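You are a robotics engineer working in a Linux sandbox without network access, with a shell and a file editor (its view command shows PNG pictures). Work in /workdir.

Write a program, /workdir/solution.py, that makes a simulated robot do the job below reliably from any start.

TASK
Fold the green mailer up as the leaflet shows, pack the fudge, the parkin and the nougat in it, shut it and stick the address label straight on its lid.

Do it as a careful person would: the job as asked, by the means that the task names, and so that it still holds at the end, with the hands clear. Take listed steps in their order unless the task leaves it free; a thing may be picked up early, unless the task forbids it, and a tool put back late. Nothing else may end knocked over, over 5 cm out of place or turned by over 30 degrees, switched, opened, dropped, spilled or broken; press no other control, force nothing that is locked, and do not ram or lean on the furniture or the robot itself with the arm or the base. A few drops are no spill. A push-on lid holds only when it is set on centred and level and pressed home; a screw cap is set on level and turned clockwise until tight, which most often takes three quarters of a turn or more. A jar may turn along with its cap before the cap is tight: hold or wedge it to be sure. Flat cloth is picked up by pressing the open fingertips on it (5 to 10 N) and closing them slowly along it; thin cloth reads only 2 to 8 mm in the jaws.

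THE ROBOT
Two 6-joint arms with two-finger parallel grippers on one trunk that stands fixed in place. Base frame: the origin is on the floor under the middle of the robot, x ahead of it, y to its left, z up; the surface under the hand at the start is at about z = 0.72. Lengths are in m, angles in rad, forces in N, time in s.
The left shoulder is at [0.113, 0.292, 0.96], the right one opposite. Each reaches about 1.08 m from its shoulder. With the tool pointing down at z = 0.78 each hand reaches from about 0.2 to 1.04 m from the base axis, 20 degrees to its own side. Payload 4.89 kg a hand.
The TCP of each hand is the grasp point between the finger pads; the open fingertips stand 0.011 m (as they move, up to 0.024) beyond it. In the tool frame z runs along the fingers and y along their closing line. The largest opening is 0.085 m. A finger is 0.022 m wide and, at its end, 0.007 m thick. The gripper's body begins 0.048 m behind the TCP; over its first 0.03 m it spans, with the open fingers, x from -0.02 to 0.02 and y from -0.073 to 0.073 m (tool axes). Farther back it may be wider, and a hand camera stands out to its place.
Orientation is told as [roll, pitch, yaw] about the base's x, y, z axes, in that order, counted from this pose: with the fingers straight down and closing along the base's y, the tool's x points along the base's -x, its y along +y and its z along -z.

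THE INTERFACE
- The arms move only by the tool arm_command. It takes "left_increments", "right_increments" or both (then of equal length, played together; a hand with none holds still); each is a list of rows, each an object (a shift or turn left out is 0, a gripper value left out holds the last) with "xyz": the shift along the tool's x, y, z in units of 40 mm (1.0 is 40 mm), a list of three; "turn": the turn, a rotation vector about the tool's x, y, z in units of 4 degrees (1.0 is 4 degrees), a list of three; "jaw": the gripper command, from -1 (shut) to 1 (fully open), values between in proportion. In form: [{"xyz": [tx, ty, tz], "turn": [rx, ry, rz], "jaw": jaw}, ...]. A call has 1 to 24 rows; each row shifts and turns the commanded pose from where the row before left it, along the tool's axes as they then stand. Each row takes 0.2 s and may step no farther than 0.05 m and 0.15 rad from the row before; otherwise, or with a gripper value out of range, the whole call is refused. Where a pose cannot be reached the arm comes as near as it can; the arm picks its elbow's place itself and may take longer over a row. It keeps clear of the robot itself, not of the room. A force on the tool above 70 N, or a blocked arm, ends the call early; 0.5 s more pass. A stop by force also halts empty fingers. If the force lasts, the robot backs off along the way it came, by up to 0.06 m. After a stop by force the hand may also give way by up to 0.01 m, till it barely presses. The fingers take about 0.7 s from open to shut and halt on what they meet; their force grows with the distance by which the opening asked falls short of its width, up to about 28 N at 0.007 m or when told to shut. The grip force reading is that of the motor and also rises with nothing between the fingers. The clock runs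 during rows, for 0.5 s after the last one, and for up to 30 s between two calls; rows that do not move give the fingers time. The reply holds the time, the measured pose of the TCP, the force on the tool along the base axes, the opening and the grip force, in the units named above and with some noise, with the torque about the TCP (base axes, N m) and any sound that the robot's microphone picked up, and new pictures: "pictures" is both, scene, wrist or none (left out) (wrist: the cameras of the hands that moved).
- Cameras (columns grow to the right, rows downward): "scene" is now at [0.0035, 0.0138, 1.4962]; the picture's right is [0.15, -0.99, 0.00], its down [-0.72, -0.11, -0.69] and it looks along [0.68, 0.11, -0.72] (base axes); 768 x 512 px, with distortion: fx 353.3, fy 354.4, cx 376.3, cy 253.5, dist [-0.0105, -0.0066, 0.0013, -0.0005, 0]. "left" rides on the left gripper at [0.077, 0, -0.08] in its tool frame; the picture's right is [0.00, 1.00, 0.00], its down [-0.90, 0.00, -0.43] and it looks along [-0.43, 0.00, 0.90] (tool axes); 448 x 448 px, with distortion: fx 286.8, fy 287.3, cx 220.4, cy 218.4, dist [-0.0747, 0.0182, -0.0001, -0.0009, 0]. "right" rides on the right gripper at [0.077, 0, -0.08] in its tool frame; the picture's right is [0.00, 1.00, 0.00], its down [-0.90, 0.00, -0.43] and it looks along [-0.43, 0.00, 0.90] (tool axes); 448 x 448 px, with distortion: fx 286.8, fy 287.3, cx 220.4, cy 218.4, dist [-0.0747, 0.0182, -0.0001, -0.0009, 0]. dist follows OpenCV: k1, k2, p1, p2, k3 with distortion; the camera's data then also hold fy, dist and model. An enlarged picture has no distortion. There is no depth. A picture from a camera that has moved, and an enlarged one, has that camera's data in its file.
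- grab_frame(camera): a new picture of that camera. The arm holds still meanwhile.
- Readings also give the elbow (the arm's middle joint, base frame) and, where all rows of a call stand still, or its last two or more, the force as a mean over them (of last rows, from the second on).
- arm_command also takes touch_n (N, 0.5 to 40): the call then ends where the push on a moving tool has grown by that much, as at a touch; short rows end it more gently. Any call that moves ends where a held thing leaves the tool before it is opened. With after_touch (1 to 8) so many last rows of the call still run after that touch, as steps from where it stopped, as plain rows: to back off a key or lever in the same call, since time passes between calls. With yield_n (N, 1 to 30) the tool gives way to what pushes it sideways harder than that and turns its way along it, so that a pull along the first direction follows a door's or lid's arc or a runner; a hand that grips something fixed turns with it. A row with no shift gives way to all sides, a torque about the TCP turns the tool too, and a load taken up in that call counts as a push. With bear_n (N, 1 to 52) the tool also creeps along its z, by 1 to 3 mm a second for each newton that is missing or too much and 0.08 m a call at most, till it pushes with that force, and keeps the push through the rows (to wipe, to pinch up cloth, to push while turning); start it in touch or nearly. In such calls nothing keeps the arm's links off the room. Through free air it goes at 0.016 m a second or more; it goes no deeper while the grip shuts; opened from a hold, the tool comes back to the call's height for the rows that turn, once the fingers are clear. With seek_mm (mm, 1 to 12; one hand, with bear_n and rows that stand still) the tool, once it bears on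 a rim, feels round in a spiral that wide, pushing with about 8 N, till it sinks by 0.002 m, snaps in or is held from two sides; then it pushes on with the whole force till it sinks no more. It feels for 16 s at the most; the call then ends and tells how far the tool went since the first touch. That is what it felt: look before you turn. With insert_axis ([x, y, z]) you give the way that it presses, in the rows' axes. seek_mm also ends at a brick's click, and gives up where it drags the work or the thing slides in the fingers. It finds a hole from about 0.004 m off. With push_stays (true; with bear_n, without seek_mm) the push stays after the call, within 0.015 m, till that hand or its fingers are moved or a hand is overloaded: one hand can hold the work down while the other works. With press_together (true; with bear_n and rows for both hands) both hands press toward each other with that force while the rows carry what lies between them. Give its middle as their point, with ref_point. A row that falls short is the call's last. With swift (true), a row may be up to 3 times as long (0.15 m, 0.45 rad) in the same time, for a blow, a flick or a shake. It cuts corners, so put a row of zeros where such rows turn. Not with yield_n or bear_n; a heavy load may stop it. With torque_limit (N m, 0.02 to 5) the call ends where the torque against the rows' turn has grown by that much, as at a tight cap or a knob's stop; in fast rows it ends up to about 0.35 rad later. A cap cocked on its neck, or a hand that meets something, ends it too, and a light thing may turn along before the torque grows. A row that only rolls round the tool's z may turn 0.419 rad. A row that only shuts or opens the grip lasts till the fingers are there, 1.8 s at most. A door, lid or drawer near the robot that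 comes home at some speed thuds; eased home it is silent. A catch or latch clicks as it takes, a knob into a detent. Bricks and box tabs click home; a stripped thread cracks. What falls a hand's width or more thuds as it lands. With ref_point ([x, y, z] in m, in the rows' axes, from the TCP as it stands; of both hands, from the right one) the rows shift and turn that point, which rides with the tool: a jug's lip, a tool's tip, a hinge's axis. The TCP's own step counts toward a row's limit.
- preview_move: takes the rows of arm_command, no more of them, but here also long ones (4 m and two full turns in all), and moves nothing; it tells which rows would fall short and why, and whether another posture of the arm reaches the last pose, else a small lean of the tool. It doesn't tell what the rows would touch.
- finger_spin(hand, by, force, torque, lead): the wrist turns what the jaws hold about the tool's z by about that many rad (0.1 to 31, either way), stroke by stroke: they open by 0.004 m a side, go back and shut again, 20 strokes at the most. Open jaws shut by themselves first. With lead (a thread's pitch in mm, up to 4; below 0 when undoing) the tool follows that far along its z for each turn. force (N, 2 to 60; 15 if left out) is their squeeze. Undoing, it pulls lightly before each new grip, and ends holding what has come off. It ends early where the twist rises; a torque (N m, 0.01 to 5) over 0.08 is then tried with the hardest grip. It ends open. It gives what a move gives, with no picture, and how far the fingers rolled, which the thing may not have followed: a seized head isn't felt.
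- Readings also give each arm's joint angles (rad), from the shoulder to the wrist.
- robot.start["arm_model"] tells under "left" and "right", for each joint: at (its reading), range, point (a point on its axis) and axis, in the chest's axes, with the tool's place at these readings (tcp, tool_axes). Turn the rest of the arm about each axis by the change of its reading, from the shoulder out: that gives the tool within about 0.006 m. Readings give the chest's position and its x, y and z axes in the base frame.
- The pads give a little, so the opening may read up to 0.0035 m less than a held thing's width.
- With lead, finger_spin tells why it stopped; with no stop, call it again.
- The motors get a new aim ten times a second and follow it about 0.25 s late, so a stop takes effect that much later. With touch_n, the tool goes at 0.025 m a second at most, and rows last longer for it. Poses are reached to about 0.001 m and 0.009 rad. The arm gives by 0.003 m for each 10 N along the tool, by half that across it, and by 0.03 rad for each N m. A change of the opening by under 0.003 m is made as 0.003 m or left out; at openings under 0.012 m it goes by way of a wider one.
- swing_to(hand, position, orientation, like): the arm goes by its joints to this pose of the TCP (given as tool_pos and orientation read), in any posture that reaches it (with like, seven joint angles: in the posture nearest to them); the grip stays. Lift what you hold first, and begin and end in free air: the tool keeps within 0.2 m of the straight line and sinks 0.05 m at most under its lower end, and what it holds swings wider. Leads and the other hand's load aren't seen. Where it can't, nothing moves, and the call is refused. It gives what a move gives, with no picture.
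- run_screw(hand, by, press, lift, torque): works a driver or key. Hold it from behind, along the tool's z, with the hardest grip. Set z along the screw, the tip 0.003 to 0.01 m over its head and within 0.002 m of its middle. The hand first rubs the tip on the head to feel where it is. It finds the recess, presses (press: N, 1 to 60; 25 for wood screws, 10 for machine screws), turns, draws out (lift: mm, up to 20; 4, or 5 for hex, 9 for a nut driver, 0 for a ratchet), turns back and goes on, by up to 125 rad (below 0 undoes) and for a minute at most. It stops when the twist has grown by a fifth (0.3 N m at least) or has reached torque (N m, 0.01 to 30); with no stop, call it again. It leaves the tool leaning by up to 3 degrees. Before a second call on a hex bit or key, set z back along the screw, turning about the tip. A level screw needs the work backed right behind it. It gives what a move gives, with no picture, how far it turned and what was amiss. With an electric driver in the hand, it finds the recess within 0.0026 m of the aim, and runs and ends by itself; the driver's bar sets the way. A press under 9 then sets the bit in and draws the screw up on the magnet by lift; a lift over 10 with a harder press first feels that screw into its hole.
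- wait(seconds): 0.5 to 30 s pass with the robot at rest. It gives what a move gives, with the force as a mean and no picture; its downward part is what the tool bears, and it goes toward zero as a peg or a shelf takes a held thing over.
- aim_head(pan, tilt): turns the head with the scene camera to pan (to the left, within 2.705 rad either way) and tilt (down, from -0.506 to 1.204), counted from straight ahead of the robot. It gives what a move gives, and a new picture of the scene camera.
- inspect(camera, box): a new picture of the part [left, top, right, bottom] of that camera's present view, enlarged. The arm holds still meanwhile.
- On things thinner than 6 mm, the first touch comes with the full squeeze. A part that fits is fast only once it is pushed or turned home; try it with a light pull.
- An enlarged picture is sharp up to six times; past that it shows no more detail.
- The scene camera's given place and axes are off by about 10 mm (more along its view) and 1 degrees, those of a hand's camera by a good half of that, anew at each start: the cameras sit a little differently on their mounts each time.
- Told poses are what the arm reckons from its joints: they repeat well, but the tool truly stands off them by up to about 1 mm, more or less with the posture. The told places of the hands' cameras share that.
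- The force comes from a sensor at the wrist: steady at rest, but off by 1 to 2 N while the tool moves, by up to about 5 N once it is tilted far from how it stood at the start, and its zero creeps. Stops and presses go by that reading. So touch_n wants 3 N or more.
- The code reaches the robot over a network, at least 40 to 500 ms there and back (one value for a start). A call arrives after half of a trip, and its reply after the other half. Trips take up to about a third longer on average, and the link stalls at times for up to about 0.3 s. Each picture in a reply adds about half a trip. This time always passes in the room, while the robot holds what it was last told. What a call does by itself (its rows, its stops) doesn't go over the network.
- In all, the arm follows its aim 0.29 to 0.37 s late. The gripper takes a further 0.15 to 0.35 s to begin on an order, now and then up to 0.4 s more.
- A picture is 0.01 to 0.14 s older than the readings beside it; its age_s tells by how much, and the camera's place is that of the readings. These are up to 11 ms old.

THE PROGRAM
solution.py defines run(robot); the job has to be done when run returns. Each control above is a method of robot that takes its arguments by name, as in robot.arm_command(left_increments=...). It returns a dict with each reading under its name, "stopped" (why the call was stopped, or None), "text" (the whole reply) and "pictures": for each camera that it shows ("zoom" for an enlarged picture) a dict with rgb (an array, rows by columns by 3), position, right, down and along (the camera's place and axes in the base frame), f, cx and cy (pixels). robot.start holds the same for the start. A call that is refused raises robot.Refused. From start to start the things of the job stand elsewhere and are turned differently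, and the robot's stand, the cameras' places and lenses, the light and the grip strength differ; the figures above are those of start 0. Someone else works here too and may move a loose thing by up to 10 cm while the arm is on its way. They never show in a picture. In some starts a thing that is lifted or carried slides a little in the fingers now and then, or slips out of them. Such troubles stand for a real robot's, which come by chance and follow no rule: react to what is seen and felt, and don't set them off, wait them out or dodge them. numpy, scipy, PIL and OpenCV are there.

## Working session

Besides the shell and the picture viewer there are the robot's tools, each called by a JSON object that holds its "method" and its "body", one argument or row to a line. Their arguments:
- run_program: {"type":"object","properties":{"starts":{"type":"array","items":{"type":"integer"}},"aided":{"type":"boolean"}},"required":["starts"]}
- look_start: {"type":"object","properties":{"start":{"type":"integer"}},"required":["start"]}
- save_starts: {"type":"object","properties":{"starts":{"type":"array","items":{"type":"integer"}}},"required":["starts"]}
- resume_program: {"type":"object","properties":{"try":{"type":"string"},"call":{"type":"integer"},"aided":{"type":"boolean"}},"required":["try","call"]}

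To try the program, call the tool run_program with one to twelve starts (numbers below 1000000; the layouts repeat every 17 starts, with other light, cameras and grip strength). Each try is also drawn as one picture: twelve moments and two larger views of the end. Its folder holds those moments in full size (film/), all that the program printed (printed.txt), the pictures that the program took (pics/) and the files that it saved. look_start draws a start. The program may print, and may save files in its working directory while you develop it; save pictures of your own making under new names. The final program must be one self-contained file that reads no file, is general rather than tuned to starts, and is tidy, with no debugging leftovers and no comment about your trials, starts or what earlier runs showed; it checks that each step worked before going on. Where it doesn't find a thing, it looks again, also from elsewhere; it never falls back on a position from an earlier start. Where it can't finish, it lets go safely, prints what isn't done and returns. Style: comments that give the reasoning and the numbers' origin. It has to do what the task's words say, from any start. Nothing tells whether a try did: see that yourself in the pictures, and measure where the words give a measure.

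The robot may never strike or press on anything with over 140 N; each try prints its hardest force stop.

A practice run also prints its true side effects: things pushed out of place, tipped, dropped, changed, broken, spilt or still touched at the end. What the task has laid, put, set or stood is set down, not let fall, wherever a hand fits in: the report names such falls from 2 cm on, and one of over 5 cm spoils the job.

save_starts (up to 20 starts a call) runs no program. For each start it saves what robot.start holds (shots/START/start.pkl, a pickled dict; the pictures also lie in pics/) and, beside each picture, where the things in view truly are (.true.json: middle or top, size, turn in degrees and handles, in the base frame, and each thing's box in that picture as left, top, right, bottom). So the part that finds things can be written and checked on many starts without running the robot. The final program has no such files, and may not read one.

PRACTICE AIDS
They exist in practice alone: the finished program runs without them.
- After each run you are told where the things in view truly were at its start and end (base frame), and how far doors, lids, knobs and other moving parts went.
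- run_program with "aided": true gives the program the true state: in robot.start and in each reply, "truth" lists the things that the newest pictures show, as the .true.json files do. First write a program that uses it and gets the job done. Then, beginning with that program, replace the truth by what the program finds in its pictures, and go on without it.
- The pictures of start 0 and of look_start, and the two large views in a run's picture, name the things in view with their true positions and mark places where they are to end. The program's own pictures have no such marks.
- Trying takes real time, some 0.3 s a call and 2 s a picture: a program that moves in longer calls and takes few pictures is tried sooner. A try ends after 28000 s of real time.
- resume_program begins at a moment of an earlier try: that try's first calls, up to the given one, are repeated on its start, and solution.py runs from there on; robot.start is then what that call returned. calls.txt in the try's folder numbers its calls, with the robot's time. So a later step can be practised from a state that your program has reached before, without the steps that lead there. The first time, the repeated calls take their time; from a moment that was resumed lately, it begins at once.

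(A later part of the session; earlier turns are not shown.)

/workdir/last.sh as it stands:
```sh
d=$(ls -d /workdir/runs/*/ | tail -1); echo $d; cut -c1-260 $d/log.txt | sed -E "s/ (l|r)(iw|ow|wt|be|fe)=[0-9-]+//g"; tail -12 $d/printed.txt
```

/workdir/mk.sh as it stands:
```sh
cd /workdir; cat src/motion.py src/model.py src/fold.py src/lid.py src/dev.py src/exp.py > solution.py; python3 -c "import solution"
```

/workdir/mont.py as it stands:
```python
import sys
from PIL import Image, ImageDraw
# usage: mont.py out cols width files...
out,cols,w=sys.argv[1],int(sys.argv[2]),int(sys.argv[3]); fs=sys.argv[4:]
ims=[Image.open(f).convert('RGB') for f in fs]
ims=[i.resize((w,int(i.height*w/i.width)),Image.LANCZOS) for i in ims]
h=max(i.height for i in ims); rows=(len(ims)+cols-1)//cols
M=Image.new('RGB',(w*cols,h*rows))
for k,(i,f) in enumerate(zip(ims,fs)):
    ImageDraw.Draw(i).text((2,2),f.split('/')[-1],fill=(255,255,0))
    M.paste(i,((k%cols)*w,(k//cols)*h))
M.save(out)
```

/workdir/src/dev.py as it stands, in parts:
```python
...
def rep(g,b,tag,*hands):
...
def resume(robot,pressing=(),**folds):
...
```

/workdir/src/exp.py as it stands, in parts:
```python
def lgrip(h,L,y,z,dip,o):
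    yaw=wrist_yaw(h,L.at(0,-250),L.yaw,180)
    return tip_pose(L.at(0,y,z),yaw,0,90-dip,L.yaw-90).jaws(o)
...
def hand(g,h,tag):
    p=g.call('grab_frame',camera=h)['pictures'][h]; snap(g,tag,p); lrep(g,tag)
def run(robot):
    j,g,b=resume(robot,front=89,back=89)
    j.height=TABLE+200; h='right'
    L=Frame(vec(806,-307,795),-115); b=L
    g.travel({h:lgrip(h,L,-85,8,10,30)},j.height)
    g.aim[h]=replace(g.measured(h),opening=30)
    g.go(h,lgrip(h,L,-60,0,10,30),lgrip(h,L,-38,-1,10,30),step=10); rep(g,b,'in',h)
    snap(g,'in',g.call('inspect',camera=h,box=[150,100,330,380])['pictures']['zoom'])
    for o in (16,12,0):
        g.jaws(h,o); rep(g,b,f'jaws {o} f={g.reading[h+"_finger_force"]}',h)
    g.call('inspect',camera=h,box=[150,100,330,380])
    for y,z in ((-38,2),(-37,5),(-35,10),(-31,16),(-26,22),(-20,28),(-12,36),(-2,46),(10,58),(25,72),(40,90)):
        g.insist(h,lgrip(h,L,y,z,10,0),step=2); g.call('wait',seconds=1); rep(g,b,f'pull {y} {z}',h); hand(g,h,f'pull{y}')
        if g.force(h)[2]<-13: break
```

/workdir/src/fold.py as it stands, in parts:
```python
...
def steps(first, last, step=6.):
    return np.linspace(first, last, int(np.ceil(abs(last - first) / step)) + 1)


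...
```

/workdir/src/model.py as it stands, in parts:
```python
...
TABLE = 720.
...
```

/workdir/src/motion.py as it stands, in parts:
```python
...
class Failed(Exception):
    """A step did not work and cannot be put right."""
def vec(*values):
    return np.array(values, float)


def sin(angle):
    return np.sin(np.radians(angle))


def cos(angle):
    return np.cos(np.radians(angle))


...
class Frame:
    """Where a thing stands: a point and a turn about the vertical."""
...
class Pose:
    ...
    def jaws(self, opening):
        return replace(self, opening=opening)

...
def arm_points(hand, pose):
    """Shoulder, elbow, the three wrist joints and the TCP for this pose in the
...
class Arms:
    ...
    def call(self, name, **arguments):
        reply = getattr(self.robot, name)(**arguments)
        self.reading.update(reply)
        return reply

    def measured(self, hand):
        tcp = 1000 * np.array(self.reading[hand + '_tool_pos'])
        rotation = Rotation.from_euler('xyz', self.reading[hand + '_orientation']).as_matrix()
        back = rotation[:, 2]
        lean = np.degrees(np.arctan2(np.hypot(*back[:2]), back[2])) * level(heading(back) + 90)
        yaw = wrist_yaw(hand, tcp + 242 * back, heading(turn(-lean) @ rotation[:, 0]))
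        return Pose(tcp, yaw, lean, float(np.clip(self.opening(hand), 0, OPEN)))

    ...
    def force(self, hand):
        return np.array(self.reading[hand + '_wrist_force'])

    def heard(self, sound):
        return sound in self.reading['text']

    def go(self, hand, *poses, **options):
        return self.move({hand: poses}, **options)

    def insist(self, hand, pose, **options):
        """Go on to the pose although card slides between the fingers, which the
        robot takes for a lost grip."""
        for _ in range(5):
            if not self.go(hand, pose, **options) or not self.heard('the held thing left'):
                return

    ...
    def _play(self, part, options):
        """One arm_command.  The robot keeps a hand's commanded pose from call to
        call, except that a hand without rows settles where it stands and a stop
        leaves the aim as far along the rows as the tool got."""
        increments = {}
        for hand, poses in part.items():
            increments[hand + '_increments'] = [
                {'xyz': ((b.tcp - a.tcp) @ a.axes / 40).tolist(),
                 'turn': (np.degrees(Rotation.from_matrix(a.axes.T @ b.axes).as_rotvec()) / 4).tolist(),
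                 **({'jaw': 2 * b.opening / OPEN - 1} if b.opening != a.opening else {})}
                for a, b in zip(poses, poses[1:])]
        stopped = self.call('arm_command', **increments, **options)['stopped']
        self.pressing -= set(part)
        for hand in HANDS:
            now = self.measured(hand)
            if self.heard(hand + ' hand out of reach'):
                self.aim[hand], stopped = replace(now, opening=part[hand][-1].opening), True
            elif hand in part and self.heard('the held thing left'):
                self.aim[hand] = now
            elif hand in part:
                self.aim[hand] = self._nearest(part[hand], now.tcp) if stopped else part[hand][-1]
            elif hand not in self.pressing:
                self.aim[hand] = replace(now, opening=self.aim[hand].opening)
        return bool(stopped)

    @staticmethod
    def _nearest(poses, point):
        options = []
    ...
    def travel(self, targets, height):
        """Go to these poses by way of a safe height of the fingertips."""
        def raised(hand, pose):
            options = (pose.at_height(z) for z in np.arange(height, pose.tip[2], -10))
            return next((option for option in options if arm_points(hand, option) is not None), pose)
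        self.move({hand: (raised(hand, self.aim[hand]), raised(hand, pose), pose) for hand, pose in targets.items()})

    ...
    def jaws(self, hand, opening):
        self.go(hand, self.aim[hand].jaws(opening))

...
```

View /workdir/tmp/m.png

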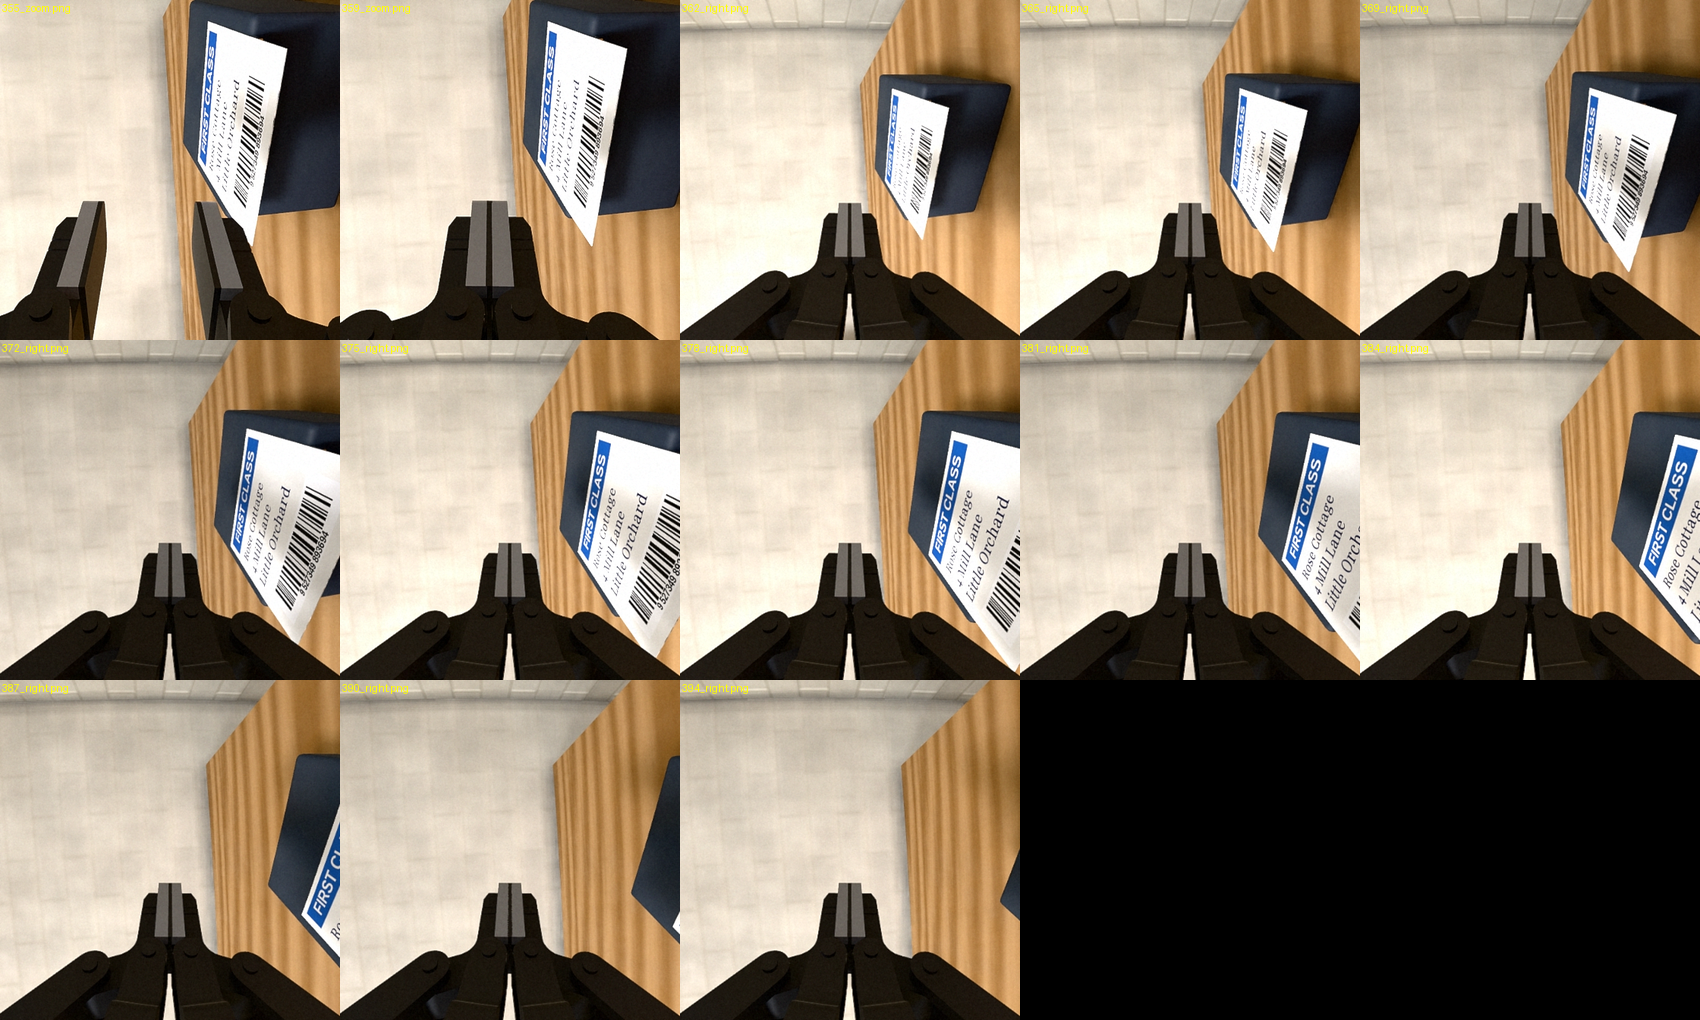

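```bash
cd /workdir
python3 - <<'EOF'
s=open('src/motion.py').read()
s=s.replace("""            elif hand in part and self.heard('the held thing left'):
                self.aim[hand] = now
""","""            elif hand in part and self.heard('the commanded pose is now the measured one'):
                self.aim[hand] = now
""")
s=s.replace("""        return bool(stopped)

    @staticmethod
    def _nearest""","""        if self.heard('the arm was blocked'):
            raise Failed('an arm was blocked')
        return bool(stopped)

    @staticmethod
    def _nearest""")
open('src/motion.py','w').write(s)
s=open('src/exp.py').read()
s=s.replace(",10,30)",",32,30)").replace(",10,0)",",32,0)").replace("lgrip(h,L,-85,8,32,30)","lgrip(h,L,-75,18,32,30)").replace("lgrip(h,L,-60,0,32,30)","lgrip(h,L,-55,4,32,30)")
open('src/exp.py','w').write(s)
EOF
sh mk.sh; python3 - <<'EOF'
import sys; sys.path.insert(0,'/workdir')
from solution import *
L=Frame(vec(806,-307,795),-115)
for d in (10,20,32,40): print(d,np.round(arm_points('right',lgrip('right',L,-38,0,d,0))).tolist())
EOF
```

```text
10 [[31.0, -285.0, 960.0], [442.0, -330.0, 1123.0], [540.0, -309.0, 744.0], [513.0, -185.0, 744.0], [534.0, -180.0, 841.0], [750.0, -281.0, 799.0]]
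20 [[33.0, -285.0, 960.0], [420.0, -340.0, 1171.0], [530.0, -318.0, 795.0], [505.0, -193.0, 795.0], [545.0, -185.0, 886.0], [751.0, -281.0, 803.0]]
32 [[36.0, -284.0, 960.0], [389.0, -356.0, 1222.0], [529.0, -331.0, 856.0], [507.0, -206.0, 856.0], [567.0, -196.0, 936.0], [753.0, -282.0, 808.0]]
40 [[39.0, -284.0, 960.0], [367.0, -366.0, 1249.0], [536.0, -341.0, 896.0], [517.0, -215.0, 896.0], [587.0, -205.0, 966.0], [755.0, -283.0, 810.0]]
```

{"method": "resume_program", "body": {
  "try": "034_start0",
  "call": 290,
  "aided": true
}}

```text
start 0: the program ran to its end; ended at 764 s after 41 calls; force stops 0; side effects: none; picture: runs/037_start0/film.png
truly, at the start (base frame, m): green mailer middle [0.65, 0.095, 0.721], turned -128.0 degrees; fudge middle [0.744, 0.534, 0.728], turned 142.0 degrees; green mailer inside top [0.653, 0.093, 0.723], turned -128.0 degrees; parkin middle [0.876, 0.477, 0.728], turned 165.0 degrees; nougat middle [0.885, 0.56, 0.728], turned 175.0 degrees; address label middle [0.806, -0.307, 0.795], turned -115.0 degrees; green mailer right outer wall middle [0.564, -0.016, 0.721], turned to 0.0 degrees (shut 90.0, open 0.0); green mailer right wall top middle [0.54, -0.047, 0.721], turned to 0.0 degrees (shut 90.0, open 0.0); green mailer right inner wall middle [0.516, -0.078, 0.721], turned to 0.0 degrees (shut 90.0, open 0.0); green mailer right back ear middle [0.65, -0.067, 0.721], turned to 0.0 degrees (shut 90.0, open 0.0); green mailer right front ear middle [0.493, 0.054, 0.721], turned to -0.0 degrees (shut 90.0, open 0.0); green mailer back wall middle [0.73, 0.034, 0.721], turned to -0.0 degrees (shut 90.0, open 0.0); green mailer front wall middle [0.571, 0.157, 0.721], turned to 0.0 degrees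 (shut 90.0, open 0.0); green mailer right lid wing middle [0.735, -0.122, 0.721], turned to 0.0 degrees (shut 90.0, open 0.0); green mailer left front ear middle [0.65, 0.258, 0.721], turned to -0.0 degrees (shut 90.0, open 0.0); green mailer lid middle [0.808, -0.027, 0.721], turned to -0.0 degrees (shut 90.0, open 0.0)
truly, at the end (base frame, m): address label middle [0.806, -0.307, 0.795], turned -115.0 degrees; label feeder middle [0.84, -0.323, 0.757], turned -115.0 degrees; green mailer right wall top middle [0.478, -0.095, 0.795], turned to 83.5 degrees (shut 90.0, open 0.0); green mailer right outer wall middle [0.478, -0.098, 0.758], turned to 89.7 degrees (shut 90.0, open 0.0); green mailer right inner wall middle [0.479, -0.091, 0.759], turned to 95.9 degrees (shut 90.0, open 0.0); green mailer back wall middle [0.543, 0.004, 0.758], turned to 91.0 degrees (shut 90.0, open 0.0)
truly, parts that move: green mailer right outer wall turns from 90 (shut) to 0 (open) degrees: 0 at the start, 0 to 89.7 on the way, 89.7 at the end; green mailer right wall top turns from 90 (shut) to 0 (open) degrees: 0 at the start, 0 to 83.5 on the way, 83.5 at the end; green mailer right inner wall turns from 90 (shut) to 0 (open) degrees: 0 at the start, 0 to 95.9 on the way, 95.9 at the end; green mailer right back ear turns from 90 (shut) to 0 (open) degrees: 0 at the start, 0 to 0 on the way, 0 at the end; green mailer right front ear turns from 90 (shut) to 0 (open) degrees: -0 at the start, -0 to -0 on the way, -0 at the end; green mailer back wall turns from 90 (shut) to 0 (open) degrees: -0 at the start, -0 to 91 on the way, 91 at the end; green mailer front wall turns from 90 (shut) to 0 (open) degrees: 0 at the start, 0 to 89.3 on the way, 89.3 at the end; green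 mailer right lid wing turns from 90 (shut) to 0 (open) degrees: 0 at the start, 0 to 96.3 on the way, 96.3 at the end
```

```bash
cd /workdir; sh last.sh | sed -E 's/ (bw|fw|llw|rlw|l|tf)=[0-9-]+//g' | grep -v "so far" | head -50; d=$(ls -d runs/*/ | tail -1); python3 mont.py tmp/m.png 5 340 $(ls $d/pics/*zoom.png $d/pics/*right.png| sort -t/ -k5)
```

```text
/workdir/runs/037_start0/
[2 705s] in |r tip=[ 0.3 -38.7 -0.4] e=[ 0.1 -0.1 0.2] F=[-0.1 -1.7 -0.6] o=30.0 box=[-145. -427. -74.],-91.0,0
[4 707s] jaws 16 f=0.0 |r tip=[ 0. -38.1 -0.9] e=[-0. -0.2 0.1] F=[-0. -1.9 -0.7] o=16.1 box=[-145. -427. -74.],-91.0,0
[5 709s] jaws 12 f=0.1 |r tip=[ 0. -38. -0.9] e=[-0. -0.2 0.1] F=[ 0. -2. -1.1] o=12.0 box=[-145. -427. -74.],-91.0,0
[6 711s] jaws 0 f=23.6 |r tip=[ 0.2 -38.1 1.7] e=[ 0.1 -0.3 2.5] F=[ 0.1 -2.4 4.2] o=2.9 box=[-145. -427. -74.],-91.0,0
[9 715s] pull -38 2 |r tip=[ 0.4 -37.9 4.1] e=[ 0.4 -0.1 1.9] F=[ 1.4 -1.6 3.7] o=2.4 box=[-145. -427. -74.],-91.0,0
       ([0.806, -0.307, 0.798], -115.0, 0, [0.794, 0.802]) ([0.84, -0.323, 0.757], -115.0, 0, [0.72, 0.795])
[12 718s] pull -37 5 |r tip=[ 0.7 -37.2 7.6] e=[ 0.7 -0.4 2.4] F=[ 3. -2.9 3.8] o=1.7
       ([0.806, -0.307, 0.8], -115.0, 0, [0.794, 0.806]) ([0.84, -0.323, 0.757], -115.0, 0, [0.72, 0.795])
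[15 723s] pull -35 10 |r tip=[ 1. -35.3 11.7] e=[ 0.9 -0.5 1.6] F=[ 2.9 -2.5 2. ] o=0.7
       ([0.806, -0.307, 0.802], -115.0, 0, [0.794, 0.811]) ([0.84, -0.323, 0.757], -115.0, 0, [0.72, 0.795])
[18 727s] pull -31 16 |r tip=[ 1.5 -33.1 15.2] e=[ 1.4 -2. -0.7] F=[ 5. -7.3 -1.5] o=0.7
       ([0.806, -0.307, 0.804], -115.0, 0, [0.794, 0.815]) ([0.84, -0.323, 0.757], -115.0, 0, [0.72, 0.795])
[21 731s] pull -26 22 |r tip=[ 2.1 -27.5 20.9] e=[ 1.9 -1.5 -1. ] F=[ 6.9 -6.2 -2. ] o=2.4
       ([0.806, -0.307, 0.807], -115.0, 0, [0.794, 0.821]) ([0.84, -0.323, 0.757], -115.0, 0, [0.72, 0.795])
[24 736s] pull -20 28 |r tip=[ 0.4 -20.8 29.1] e=[ 0.3 -0.9 1.1] F=[ 1.9 -3.4 1.6] o=0.5
       ([0.806, -0.307, 0.81], -115.0, 0, [0.794, 0.826]) ([0.84, -0.323, 0.757], -115.0, 0, [0.72, 0.795])
   [26]> stopped in row 6 (right hand): the held thing left the tool; the commanded pose is now the measured one
[28 742s] pull -12 36 |r tip=[ 0.6 -11.7 35.5] e=[ 0.5 0.3 -0.5] F=[-0.1 -1.9 -0.5] o=0.0
       ([0.806, -0.307, 0.81], -115.0, 0, [0.794, 0.826]) ([0.84, -0.323, 0.757], -115.0, 0, [0.72, 0.795])
[31 746s] pull -2 46 |r tip=[-0.6 -2.3 45.7] e=[-0.7 -0.3 -0.3] F=[-0.3 -1.9 -0.6] o=0.0
       ([0.806, -0.307, 0.795], -115.0, 0, [0.794, 0.796]) ([0.84, -0.323, 0.757], -115.0, 0, [0.72, 0.795])
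[34 752s] pull 10 58 |r tip=[ 0.1 8.8 57.4] e=[-0. -1.2 -0.6] F=[-0.4 -1.7 -0.5] o=0.0
       ([0.806, -0.307, 0.795], -115.0, 0, [0.794, 0.796]) ([0.84, -0.323, 0.757], -115.0, 0, [0.72, 0.795])
[37 757s] pull 25 72 |r tip=[-0.2 24.5 71.8] e=[-0.2 -0.5 -0.2] F=[-0.3 -1.6 -1.1] o=0.0
       ([0.806, -0.307, 0.795], -115.0, 0, [0.794, 0.796]) ([0.84, -0.323, 0.757], -115.0, 0, [0.72, 0.795])
[40 763s] pull 40 90 |r tip=[-0.2 39.3 89.1] e=[-0.3 -0.8 -0.9] F=[-0.1 -1.6 -0.8] o=0.0
       ([0.806, -0.307, 0.795], -115.0, 0, [0.794, 0.796]) ([0.84, -0.323, 0.757], -115.0, 0, [0.72, 0.795])
```

View /workdir/tmp/m.png

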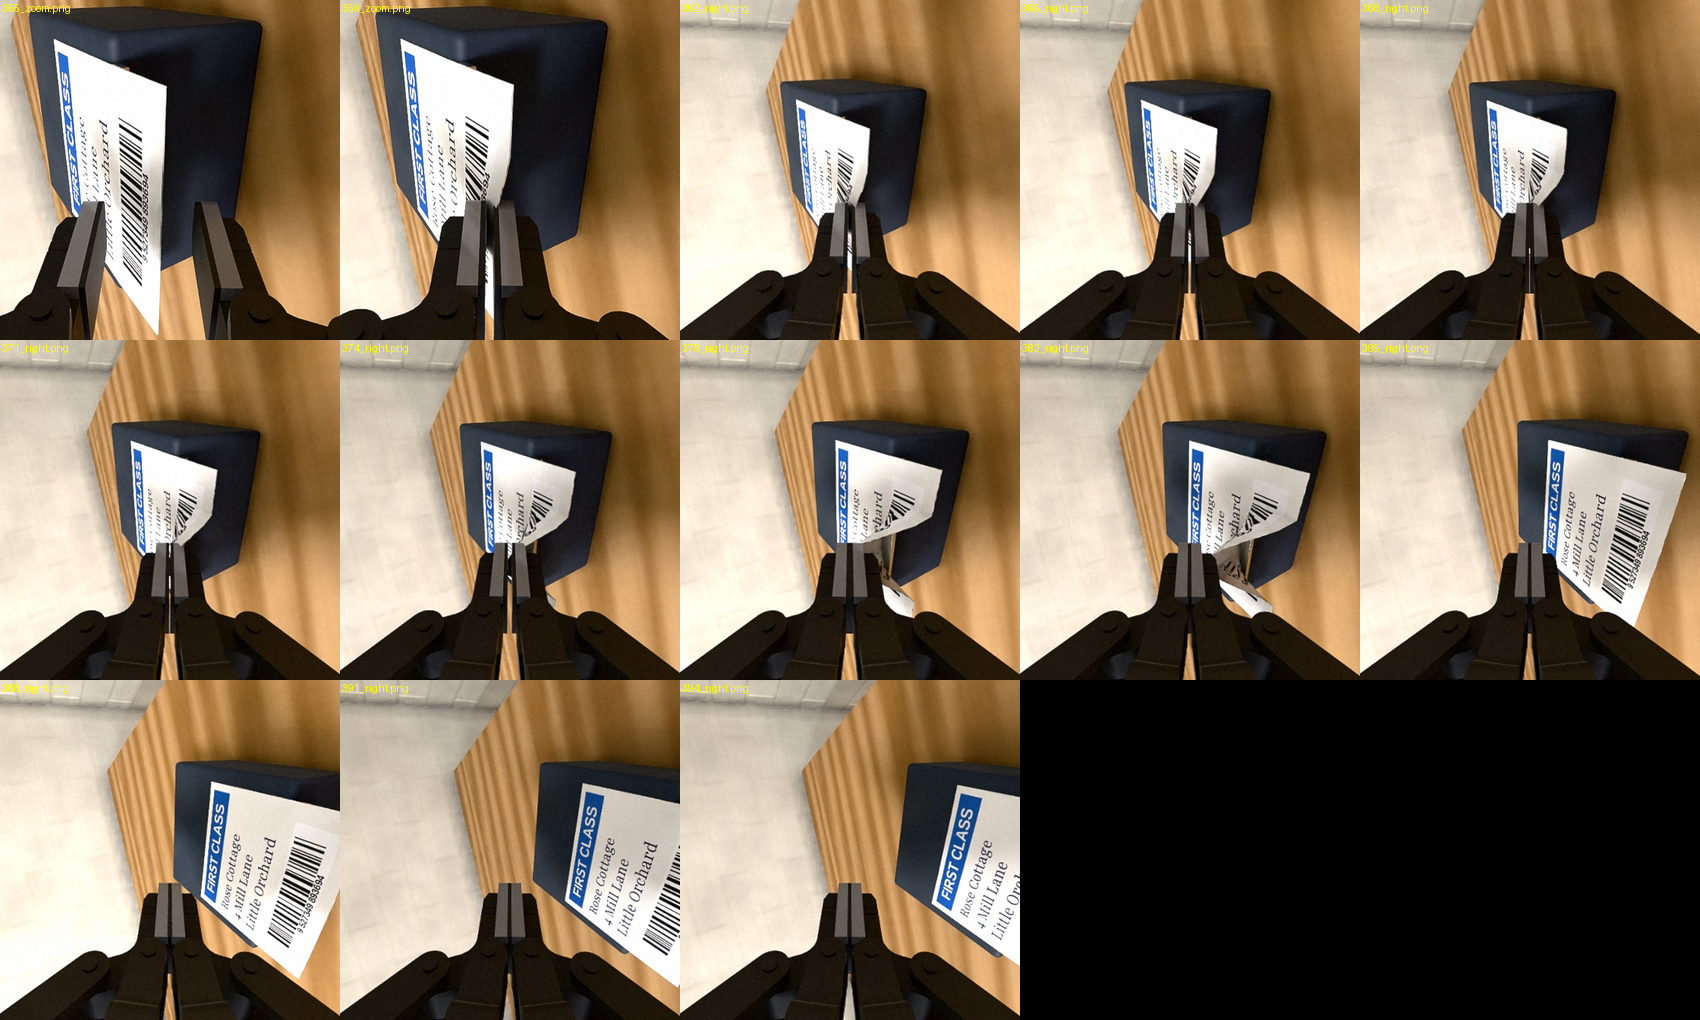

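```bash
cd /workdir; python3 - <<'EOF'
from PIL import Image
d='runs/037_start0/pics/'
ims=[Image.open(d+n).crop(b).resize((600,840),Image.LANCZOS) for n,b in (('374_right.png',(160,110,350,376)),('378_right.png',(190,110,380,376)),('382_right.png',(200,110,390,376)))]
m=Image.new('RGB',(1800,840))
for i,a in enumerate(ims): m.paste(a,(600*i,0))
m.save('tmp/m.png')
EOF
tail -45 runs/037_start0/calls.txt | head -14
```

```text
287 691.2 s wait
288 693.9 s arm_command
289 695.3 s arm_command
290 699.4 s arm_command
291 703.3 s arm_command
292 705.3 s arm_command
293 705.6 s inspect
294 707.4 s arm_command
295 709.3 s arm_command
296 710.9 s arm_command
297 711.2 s inspect
298 712.8 s arm_command
299 714.7 s wait
300 715.0 s grab_frame
```

View /workdir/tmp/m.png

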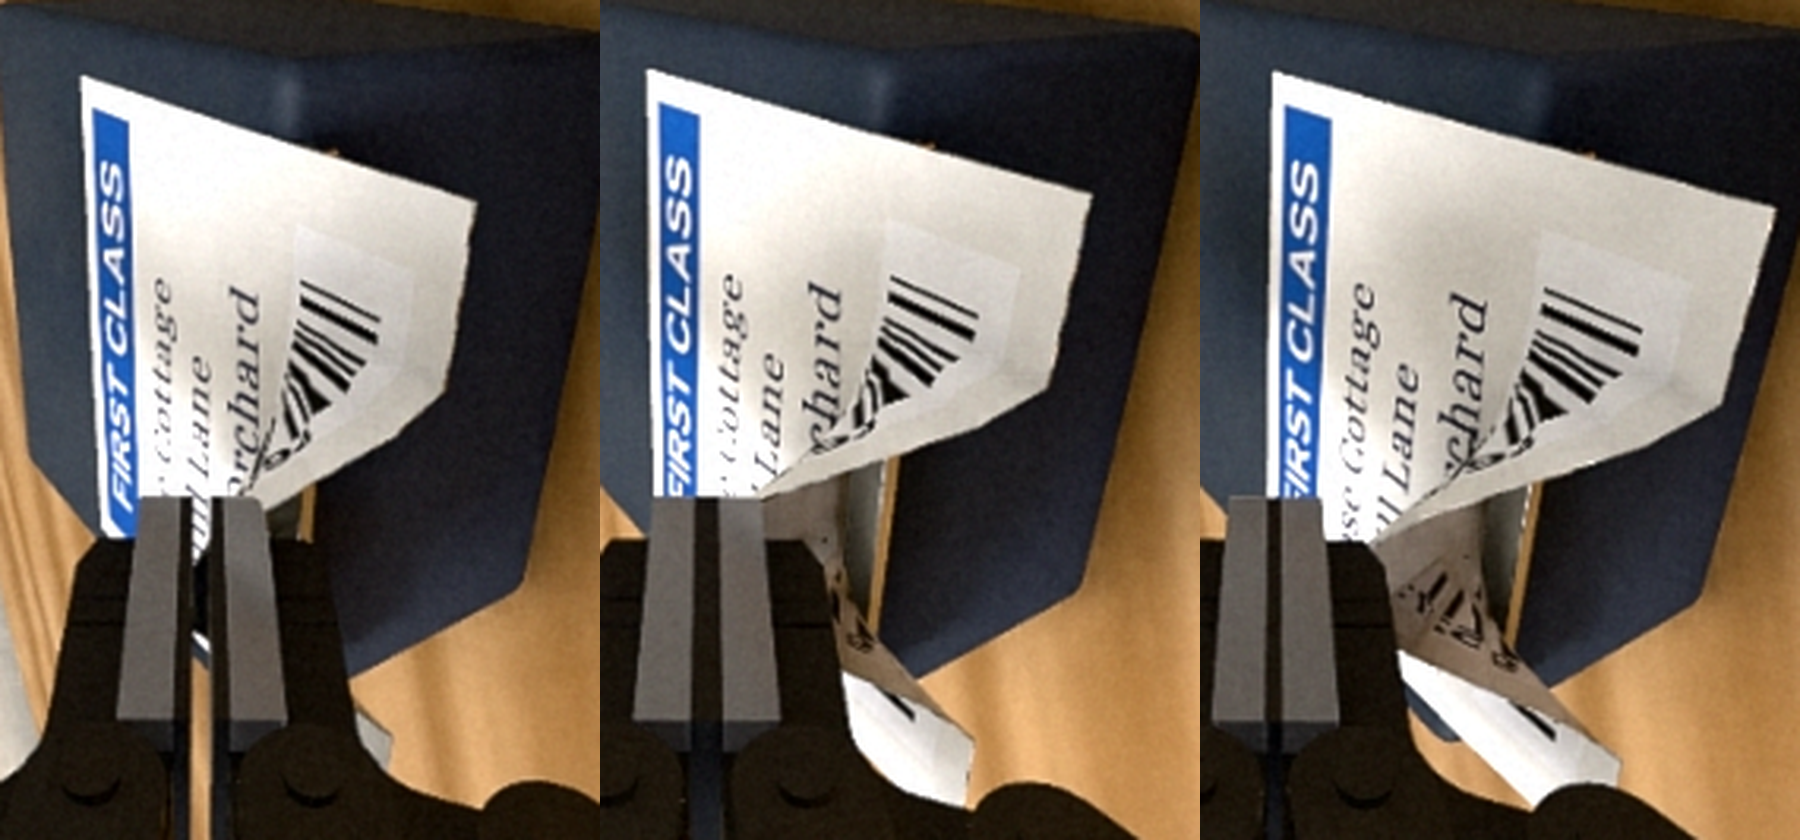

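```bash
cd /workdir; python3 - <<'EOF'
s=open('src/exp.py').read()
a=s.index('def run(')
s=s[:a]+'''def tile(h,L,dip,r,o=0):
    return lgrip(h,L,-15.3-r*cos(dip),r*sin(dip),dip,o)
def run(robot):
    j,g,b=resume(robot,front=89,back=89)
    j.height=TABLE+200; h='right'
    L=Frame(vec(806,-307,795),-115); b=L
    g.travel({h:tile(h,L,32,55,50)},j.height)
    g.aim[h]=replace(g.measured(h),opening=50)
    g.go(h,tile(h,L,32,17,50),step=10); rep(g,b,'in',h)
    for o in (25,12,0):
        g.jaws(h,o); rep(g,b,f'jaws {o} f={g.reading[h+"_finger_force"]}',h)
    hand(g,h,'gripped'); last=32
    for dip in (32,60,90,115):
        g.go(h,*[tile(h,L,d,17) for d in steps(last,dip,4)],swing=4); last=dip; rep(g,b,f'dip {dip}',h)
        for r in (18,19,20,21,22):
            g.insist(h,tile(h,L,dip,r),step=1); g.call('wait',seconds=1.5); rep(g,b,f'pull {dip} {r}',h)
            if np.linalg.norm(g.force(h))>10: break
        hand(g,h,f'pull{dip}')
        g.go(h,tile(h,L,dip,17))
'''
open('src/exp.py','w').write(s)
EOF
sh mk.sh; sed -i 's/; tail -12/ | grep -v "so far"; tail -12/' last.sh
```

```text
(no output)
```

{"method": "resume_program", "body": {
  "try": "034_start0",
  "call": 290,
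  "aided": true
}}

```text
start 0: the program ran to its end; ended at 799 s after 58 calls; force stops 0; side effects: tuck label is still touched; picture: runs/038_start0/film.png
truly, at the start (base frame, m): green mailer middle [0.65, 0.095, 0.721], turned -128.0 degrees; fudge middle [0.744, 0.534, 0.728], turned 142.0 degrees; green mailer inside top [0.653, 0.093, 0.723], turned -128.0 degrees; parkin middle [0.876, 0.477, 0.728], turned 165.0 degrees; nougat middle [0.885, 0.56, 0.728], turned 175.0 degrees; address label middle [0.806, -0.307, 0.795], turned -115.0 degrees; green mailer right outer wall middle [0.564, -0.016, 0.721], turned to 0.0 degrees (shut 90.0, open 0.0); green mailer right wall top middle [0.54, -0.047, 0.721], turned to 0.0 degrees (shut 90.0, open 0.0); green mailer right inner wall middle [0.516, -0.078, 0.721], turned to 0.0 degrees (shut 90.0, open 0.0); green mailer right back ear middle [0.65, -0.067, 0.721], turned to 0.0 degrees (shut 90.0, open 0.0); green mailer right front ear middle [0.493, 0.054, 0.721], turned to -0.0 degrees (shut 90.0, open 0.0); green mailer back wall middle [0.73, 0.034, 0.721], turned to -0.0 degrees (shut 90.0, open 0.0); green mailer front wall middle [0.571, 0.157, 0.721], turned to 0.0 degrees (shut 90.0, open 0.0); green mailer right lid wing middle [0.735, -0.122, 0.721], turned to 0.0 degrees (shut 90.0, open 0.0); green mailer left front ear middle [0.65, 0.258, 0.721], turned to -0.0 degrees (shut 90.0, open 0.0); green mailer lid middle [0.808, -0.027, 0.721], turned to -0.0 degrees (shut 90.0, open 0.0)
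truly, at the end (base frame, m): green mailer middle [0.48, 0.005, 0.721], turned -91.0 degrees; address label middle [0.806, -0.308, 0.809], turned -115.0 degrees; label feeder middle [0.839, -0.323, 0.757], turned -115.0 degrees; green mailer right wall top middle [0.478, -0.095, 0.795], turned to 83.5 degrees (shut 90.0, open 0.0); green mailer right outer wall middle [0.478, -0.098, 0.758], turned to 89.7 degrees (shut 90.0, open 0.0); green mailer right inner wall middle [0.479, -0.091, 0.759], turned to 95.9 degrees (shut 90.0, open 0.0); green mailer back wall middle [0.543, 0.004, 0.758], turned to 91.0 degrees (shut 90.0, open 0.0)
truly, parts that move: green mailer right outer wall turns from 90 (shut) to 0 (open) degrees: 0 at the start, 0 to 89.7 on the way, 89.7 at the end; green mailer right wall top turns from 90 (shut) to 0 (open) degrees: 0 at the start, 0 to 83.5 on the way, 83.5 at the end; green mailer right inner wall turns from 90 (shut) to 0 (open) degrees: 0 at the start, 0 to 95.9 on the way, 95.9 at the end; green mailer right back ear turns from 90 (shut) to 0 (open) degrees: 0 at the start, 0 to 0 on the way, 0 at the end; green mailer right front ear turns from 90 (shut) to 0 (open) degrees: -0 at the start, -0 to -0 on the way, -0 at the end; green mailer back wall turns from 90 (shut) to 0 (open) degrees: -0 at the start, -0 to 91 on the way, 91 at the end; green mailer front wall turns from 90 (shut) to 0 (open) degrees: 0 at the start, 0 to 89.3 on the way, 89.3 at the end; green mailer right lid wing turns from 90 (shut) to 0 (open) degrees: 0 at the start, 0 to 96.3 on the way, 96.3 at the end
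```

```bash
cd /workdir; sh last.sh | sed -E 's/ (bw|fw|llw|rlw|l|tf)=[0-9-]+//g; s/ box=.*//' | head -50; d=$(ls -d runs/*/ | tail -1); python3 mont.py tmp/m.png 5 340 $(ls $d/pics/*right.png| sort -t/ -k5)
```

```text
/workdir/runs/038_start0/
[2 705s] in |r tip=[ 0.3 -32.6 10.6] e=[ 0.3 -0.1 -0.1] F=[-0.3 -2.1 -1. ] o=49.9
[3 707s] jaws 25 f=0.0 |r tip=[ 0.4 -30.1 9.1] e=[ 0.5 -0.1 -0.1] F=[-0.3 -1.9 -0.8] o=25.2
[4 708s] jaws 12 f=0.1 |r tip=[ 0.5 -29.6 8.8] e=[ 0.6 -0.1 -0.1] F=[-0.2 -2. -0.8] o=12.0
[5 710s] jaws 0 f=20.8 |r tip=[ 0.4 -29.6 9.4] e=[0.5 0.1 0.4] F=[-1.1 -1. 1.7] o=0.5
       ([0.806, -0.307, 0.803], -115.0, 0, [0.794, 0.812]) ([0.84, -0.323, 0.757], -115.0, 0, [0.72, 0.795])
[7 712s] dip 32 |r tip=[ 0.3 -29.6 9.3] e=[0.4 0.1 0.3] F=[-0.5 -0.5 1.6] o=0.5
[9 716s] pull 32 18 |r tip=[ 0.4 -29.8 9.4] e=[ 0.5 0.7 -0.2] F=[-2. 0.8 0.9] o=0.5
[11 719s] pull 32 19 |r tip=[ 0.3 -29.9 9.6] e=[ 0.3 1.5 -0.5] F=[-0.7 2.1 -0.8] o=0.5
[13 723s] pull 32 20 |r tip=[ 0. -30.1 9.6] e=[ 0.1 2.1 -1. ] F=[-2.8 4.8 -1.3] o=0.5
[15 726s] pull 32 21 |r tip=[ -0.1 -30.3 9.6] e=[-0. 2.7 -1.6] F=[-4.4 7.1 -1.6] o=0.5
[17 730s] pull 32 22 |r tip=[ 0.1 -30. 9.7] e=[ 0.1 4. -2. ] F=[-2.6 8.8 -3.1] o=0.5
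       ([0.806, -0.307, 0.803], -115.0, 0, [0.794, 0.812]) ([0.84, -0.323, 0.757], -115.0, 0, [0.72, 0.795])
[20 734s] dip 60 |r tip=[ 0.1 -24.3 16. ] e=[ 0.1 -0.6 1.3] F=[-2.7 -1.7 4.4] o=0.5
[22 738s] pull 60 18 |r tip=[ 0.3 -24.1 15.9] e=[0.3 0.2 0.3] F=[-3.4 -0.3 1.4] o=0.5
[24 742s] pull 60 19 |r tip=[ 0.2 -24.3 15.8] e=[ 0.2 0.4 -0.7] F=[-3.8 2.5 -1.3] o=0.5
[26 745s] pull 60 20 |r tip=[ 0.1 -24.2 15.8] e=[ 0.1 0.9 -1.5] F=[-3.6 2.3 -1.6] o=0.5
[28 749s] pull 60 21 |r tip=[ 0.1 -24.2 15.9] e=[ 0.1 1.4 -2.3] F=[-4.1 3.6 -3.1] o=0.5
[30 752s] pull 60 22 |r tip=[ 0.3 -24.7 16.1] e=[ 0.3 1.5 -3. ] F=[-5.1 4.8 -4.6] o=0.5
       ([0.806, -0.308, 0.808], -115.0, 0, [0.794, 0.822]) ([0.839, -0.323, 0.757], -115.0, 0, [0.72, 0.795])
[33 757s] dip 90 |r tip=[ 0.8 -15.7 16.9] e=[ 0.7 -0.5 -0.1] F=[ 1.1 -2.8 1.3] o=0.5
[35 760s] pull 90 18 |r tip=[ 0.3 -15.5 17.5] e=[ 0.3 -0.2 -0.5] F=[ 0.1 -1.1 0.3] o=0.5
[37 764s] pull 90 19 |r tip=[ 0.3 -15.4 19.2] e=[ 0.3 -0.1 0.2] F=[ 0.1 -1.6 0.1] o=0.5
[39 768s] pull 90 20 |r tip=[ 0.4 -15.4 20. ] e=[ 0.4 -0.2 -0. ] F=[ 0.1 -0.5 0. ] o=0.5
[41 771s] pull 90 21 |r tip=[ 1.1 -15.4 21.4] e=[ 1.1 -0.1 0.4] F=[-0.6 -2.7 0.4] o=0.5
[43 775s] pull 90 22 |r tip=[ 0.8 -15.7 22.2] e=[ 0.8 -0.4 0.2] F=[ 0.5 -1.5 0.1] o=0.5
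       ([0.806, -0.308, 0.81], -115.0, 0, [0.794, 0.826]) ([0.839, -0.323, 0.757], -115.0, 0, [0.72, 0.795])
[46 779s] dip 115 |r tip=[ 0.7 -7.9 16.5] e=[0.8 0.3 1.1] F=[-1.3 -3.1 3.9] o=0.5
[48 783s] pull 115 18 |r tip=[ 0.8 -7.9 16.5] e=[ 0.8 -0.1 0.2] F=[ 0.3 -3.9 2.1] o=0.5
[50 786s] pull 115 19 |r tip=[ 0.7 -7.5 17.6] e=[ 0.7 -0.1 0.4] F=[ 0.1 -3.7 1.6] o=0.5
[52 790s] pull 115 20 |r tip=[ 0.5 -7. 18.5] e=[ 0.5 -0.1 0.4] F=[ 0.1 -2.6 1.6] o=0.5
[54 794s] pull 115 21 |r tip=[ 0.5 -6.7 18.6] e=[ 0.5 -0.2 -0.4] F=[-1.1 -3.8 1.8] o=0.5
[56 797s] pull 115 22 |r tip=[ 0.6 -6.3 19.5] e=[ 0.7 -0.2 -0.4] F=[-0.6 -3.2 1.5] o=0.5
       ([0.806, -0.308, 0.809], -115.0, 0, [0.794, 0.824]) ([0.839, -0.323, 0.757], -115.0, 0, [0.72, 0.795])
```

View /workdir/tmp/m.png

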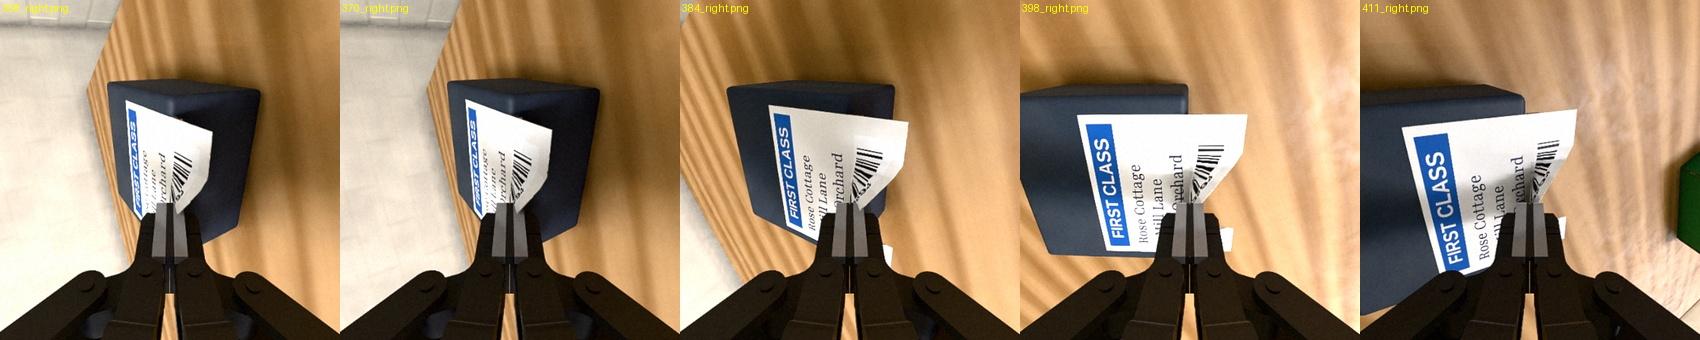

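```bash
cd /workdir; python3 - <<'EOF'
s=open('src/exp.py').read()
a=s.index('def run(')
s=s[:a]+'''def run(robot):
    j,g,b=resume(robot,front=89,back=89)
    j.height=TABLE+200; h='right'
    L=Frame(vec(806,-307,795),-115); b=L
    g.travel({h:tile(h,L,32,55,50)},j.height)
    g.aim[h]=replace(g.measured(h),opening=50)
    g.go(h,tile(h,L,32,17,50),step=10)
    g.jaws(h,12)
    g.go(h,*[tile(h,L,d,r,12) for d,r in zip(np.linspace(32,75,9),np.linspace(17,10,9))],swing=6)
    g.jaws(h,0); rep(g,b,f'jaws f={g.reading[h+"_finger_force"]}',h)
    hand(g,h,'gripped')
    for r in (12,14,16,18,21,24,28,35,45,60):
        g.insist(h,tile(h,L,75,r),step=2); rep(g,b,f'pull {r} f={g.reading[h+"_finger_force"]}',h); hand(g,h,'p')
'''
open('src/exp.py','w').write(s)
EOF
sh mk.sh
```

```text
(no output)
```

{"method": "resume_program", "body": {
  "try": "034_start0",
  "call": 290,
  "aided": true
}}

```text
start 0: the program ran to its end; ended at 735 s after 27 calls; force stops 0; side effects: none; picture: runs/039_start0/film.png
truly, at the start (base frame, m): green mailer middle [0.65, 0.095, 0.721], turned -128.0 degrees; fudge middle [0.744, 0.534, 0.728], turned 142.0 degrees; green mailer inside top [0.653, 0.093, 0.723], turned -128.0 degrees; parkin middle [0.876, 0.477, 0.728], turned 165.0 degrees; nougat middle [0.885, 0.56, 0.728], turned 175.0 degrees; address label middle [0.806, -0.307, 0.795], turned -115.0 degrees; green mailer right outer wall middle [0.564, -0.016, 0.721], turned to 0.0 degrees (shut 90.0, open 0.0); green mailer right wall top middle [0.54, -0.047, 0.721], turned to 0.0 degrees (shut 90.0, open 0.0); green mailer right inner wall middle [0.516, -0.078, 0.721], turned to 0.0 degrees (shut 90.0, open 0.0); green mailer right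 back ear middle [0.65, -0.067, 0.721], turned to 0.0 degrees (shut 90.0, open 0.0); green mailer right front ear middle [0.493, 0.054, 0.721], turned to -0.0 degrees (shut 90.0, open 0.0); green mailer back wall middle [0.73, 0.034, 0.721], turned to -0.0 degrees (shut 90.0, open 0.0); green mailer front wall middle [0.571, 0.157, 0.721], turned to 0.0 degrees (shut 90.0, open 0.0); green mailer right lid wing middle [0.735, -0.122, 0.721], turned to 0.0 degrees (shut 90.0, open 0.0); green mailer left front ear middle [0.65, 0.258, 0.721], turned to -0.0 degrees (shut 90.0, open 0.0); green mailer lid middle [0.808, -0.027, 0.721], turned to -0.0 degrees (shut 90.0, open 0.0)
truly, at the end (base frame, m): address label middle [0.806, -0.307, 0.795], turned -115.0 degrees; label feeder middle [0.84, -0.323, 0.757], turned -115.0 degrees; green mailer right wall top middle [0.478, -0.095, 0.795], turned to 83.5 degrees (shut 90.0, open 0.0); green mailer right outer wall middle [0.478, -0.098, 0.758], turned to 89.7 degrees (shut 90.0, open 0.0); green mailer right inner wall middle [0.479, -0.091, 0.759], turned to 95.9 degrees (shut 90.0, open 0.0); green mailer back wall middle [0.543, 0.004, 0.758], turned to 91.0 degrees (shut 90.0, open 0.0); green mailer lid middle [0.48, 0.005, 0.793], turned to 90.0 degrees (shut 90.0, open 0.0)
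truly, parts that move: green mailer right outer wall turns from 90 (shut) to 0 (open) degrees: 0 at the start, 0 to 89.7 on the way, 89.7 at the end; green mailer right wall top turns from 90 (shut) to 0 (open) degrees: 0 at the start, 0 to 83.5 on the way, 83.5 at the end; green mailer right inner wall turns from 90 (shut) to 0 (open) degrees: 0 at the start, 0 to 95.9 on the way, 95.9 at the end; green mailer right back ear turns from 90 (shut) to 0 (open) degrees: 0 at the start, 0 to 0 on the way, 0 at the end; green mailer right front ear turns from 90 (shut) to 0 (open) degrees: -0 at the start, -0 to -0 on the way, -0 at the end; green mailer back wall turns from 90 (shut) to 0 (open) degrees: -0 at the start, -0 to 91 on the way, 91 at the end; green mailer front wall turns from 90 (shut) to 0 (open) degrees: 0 at the start, 0 to 89.3 on the way, 89.3 at the end; green mailer right lid wing turns from 90 (shut) to 0 (open) degrees: 0 at the start, 0 to 96.3 on the way, 96.3 at the end
```

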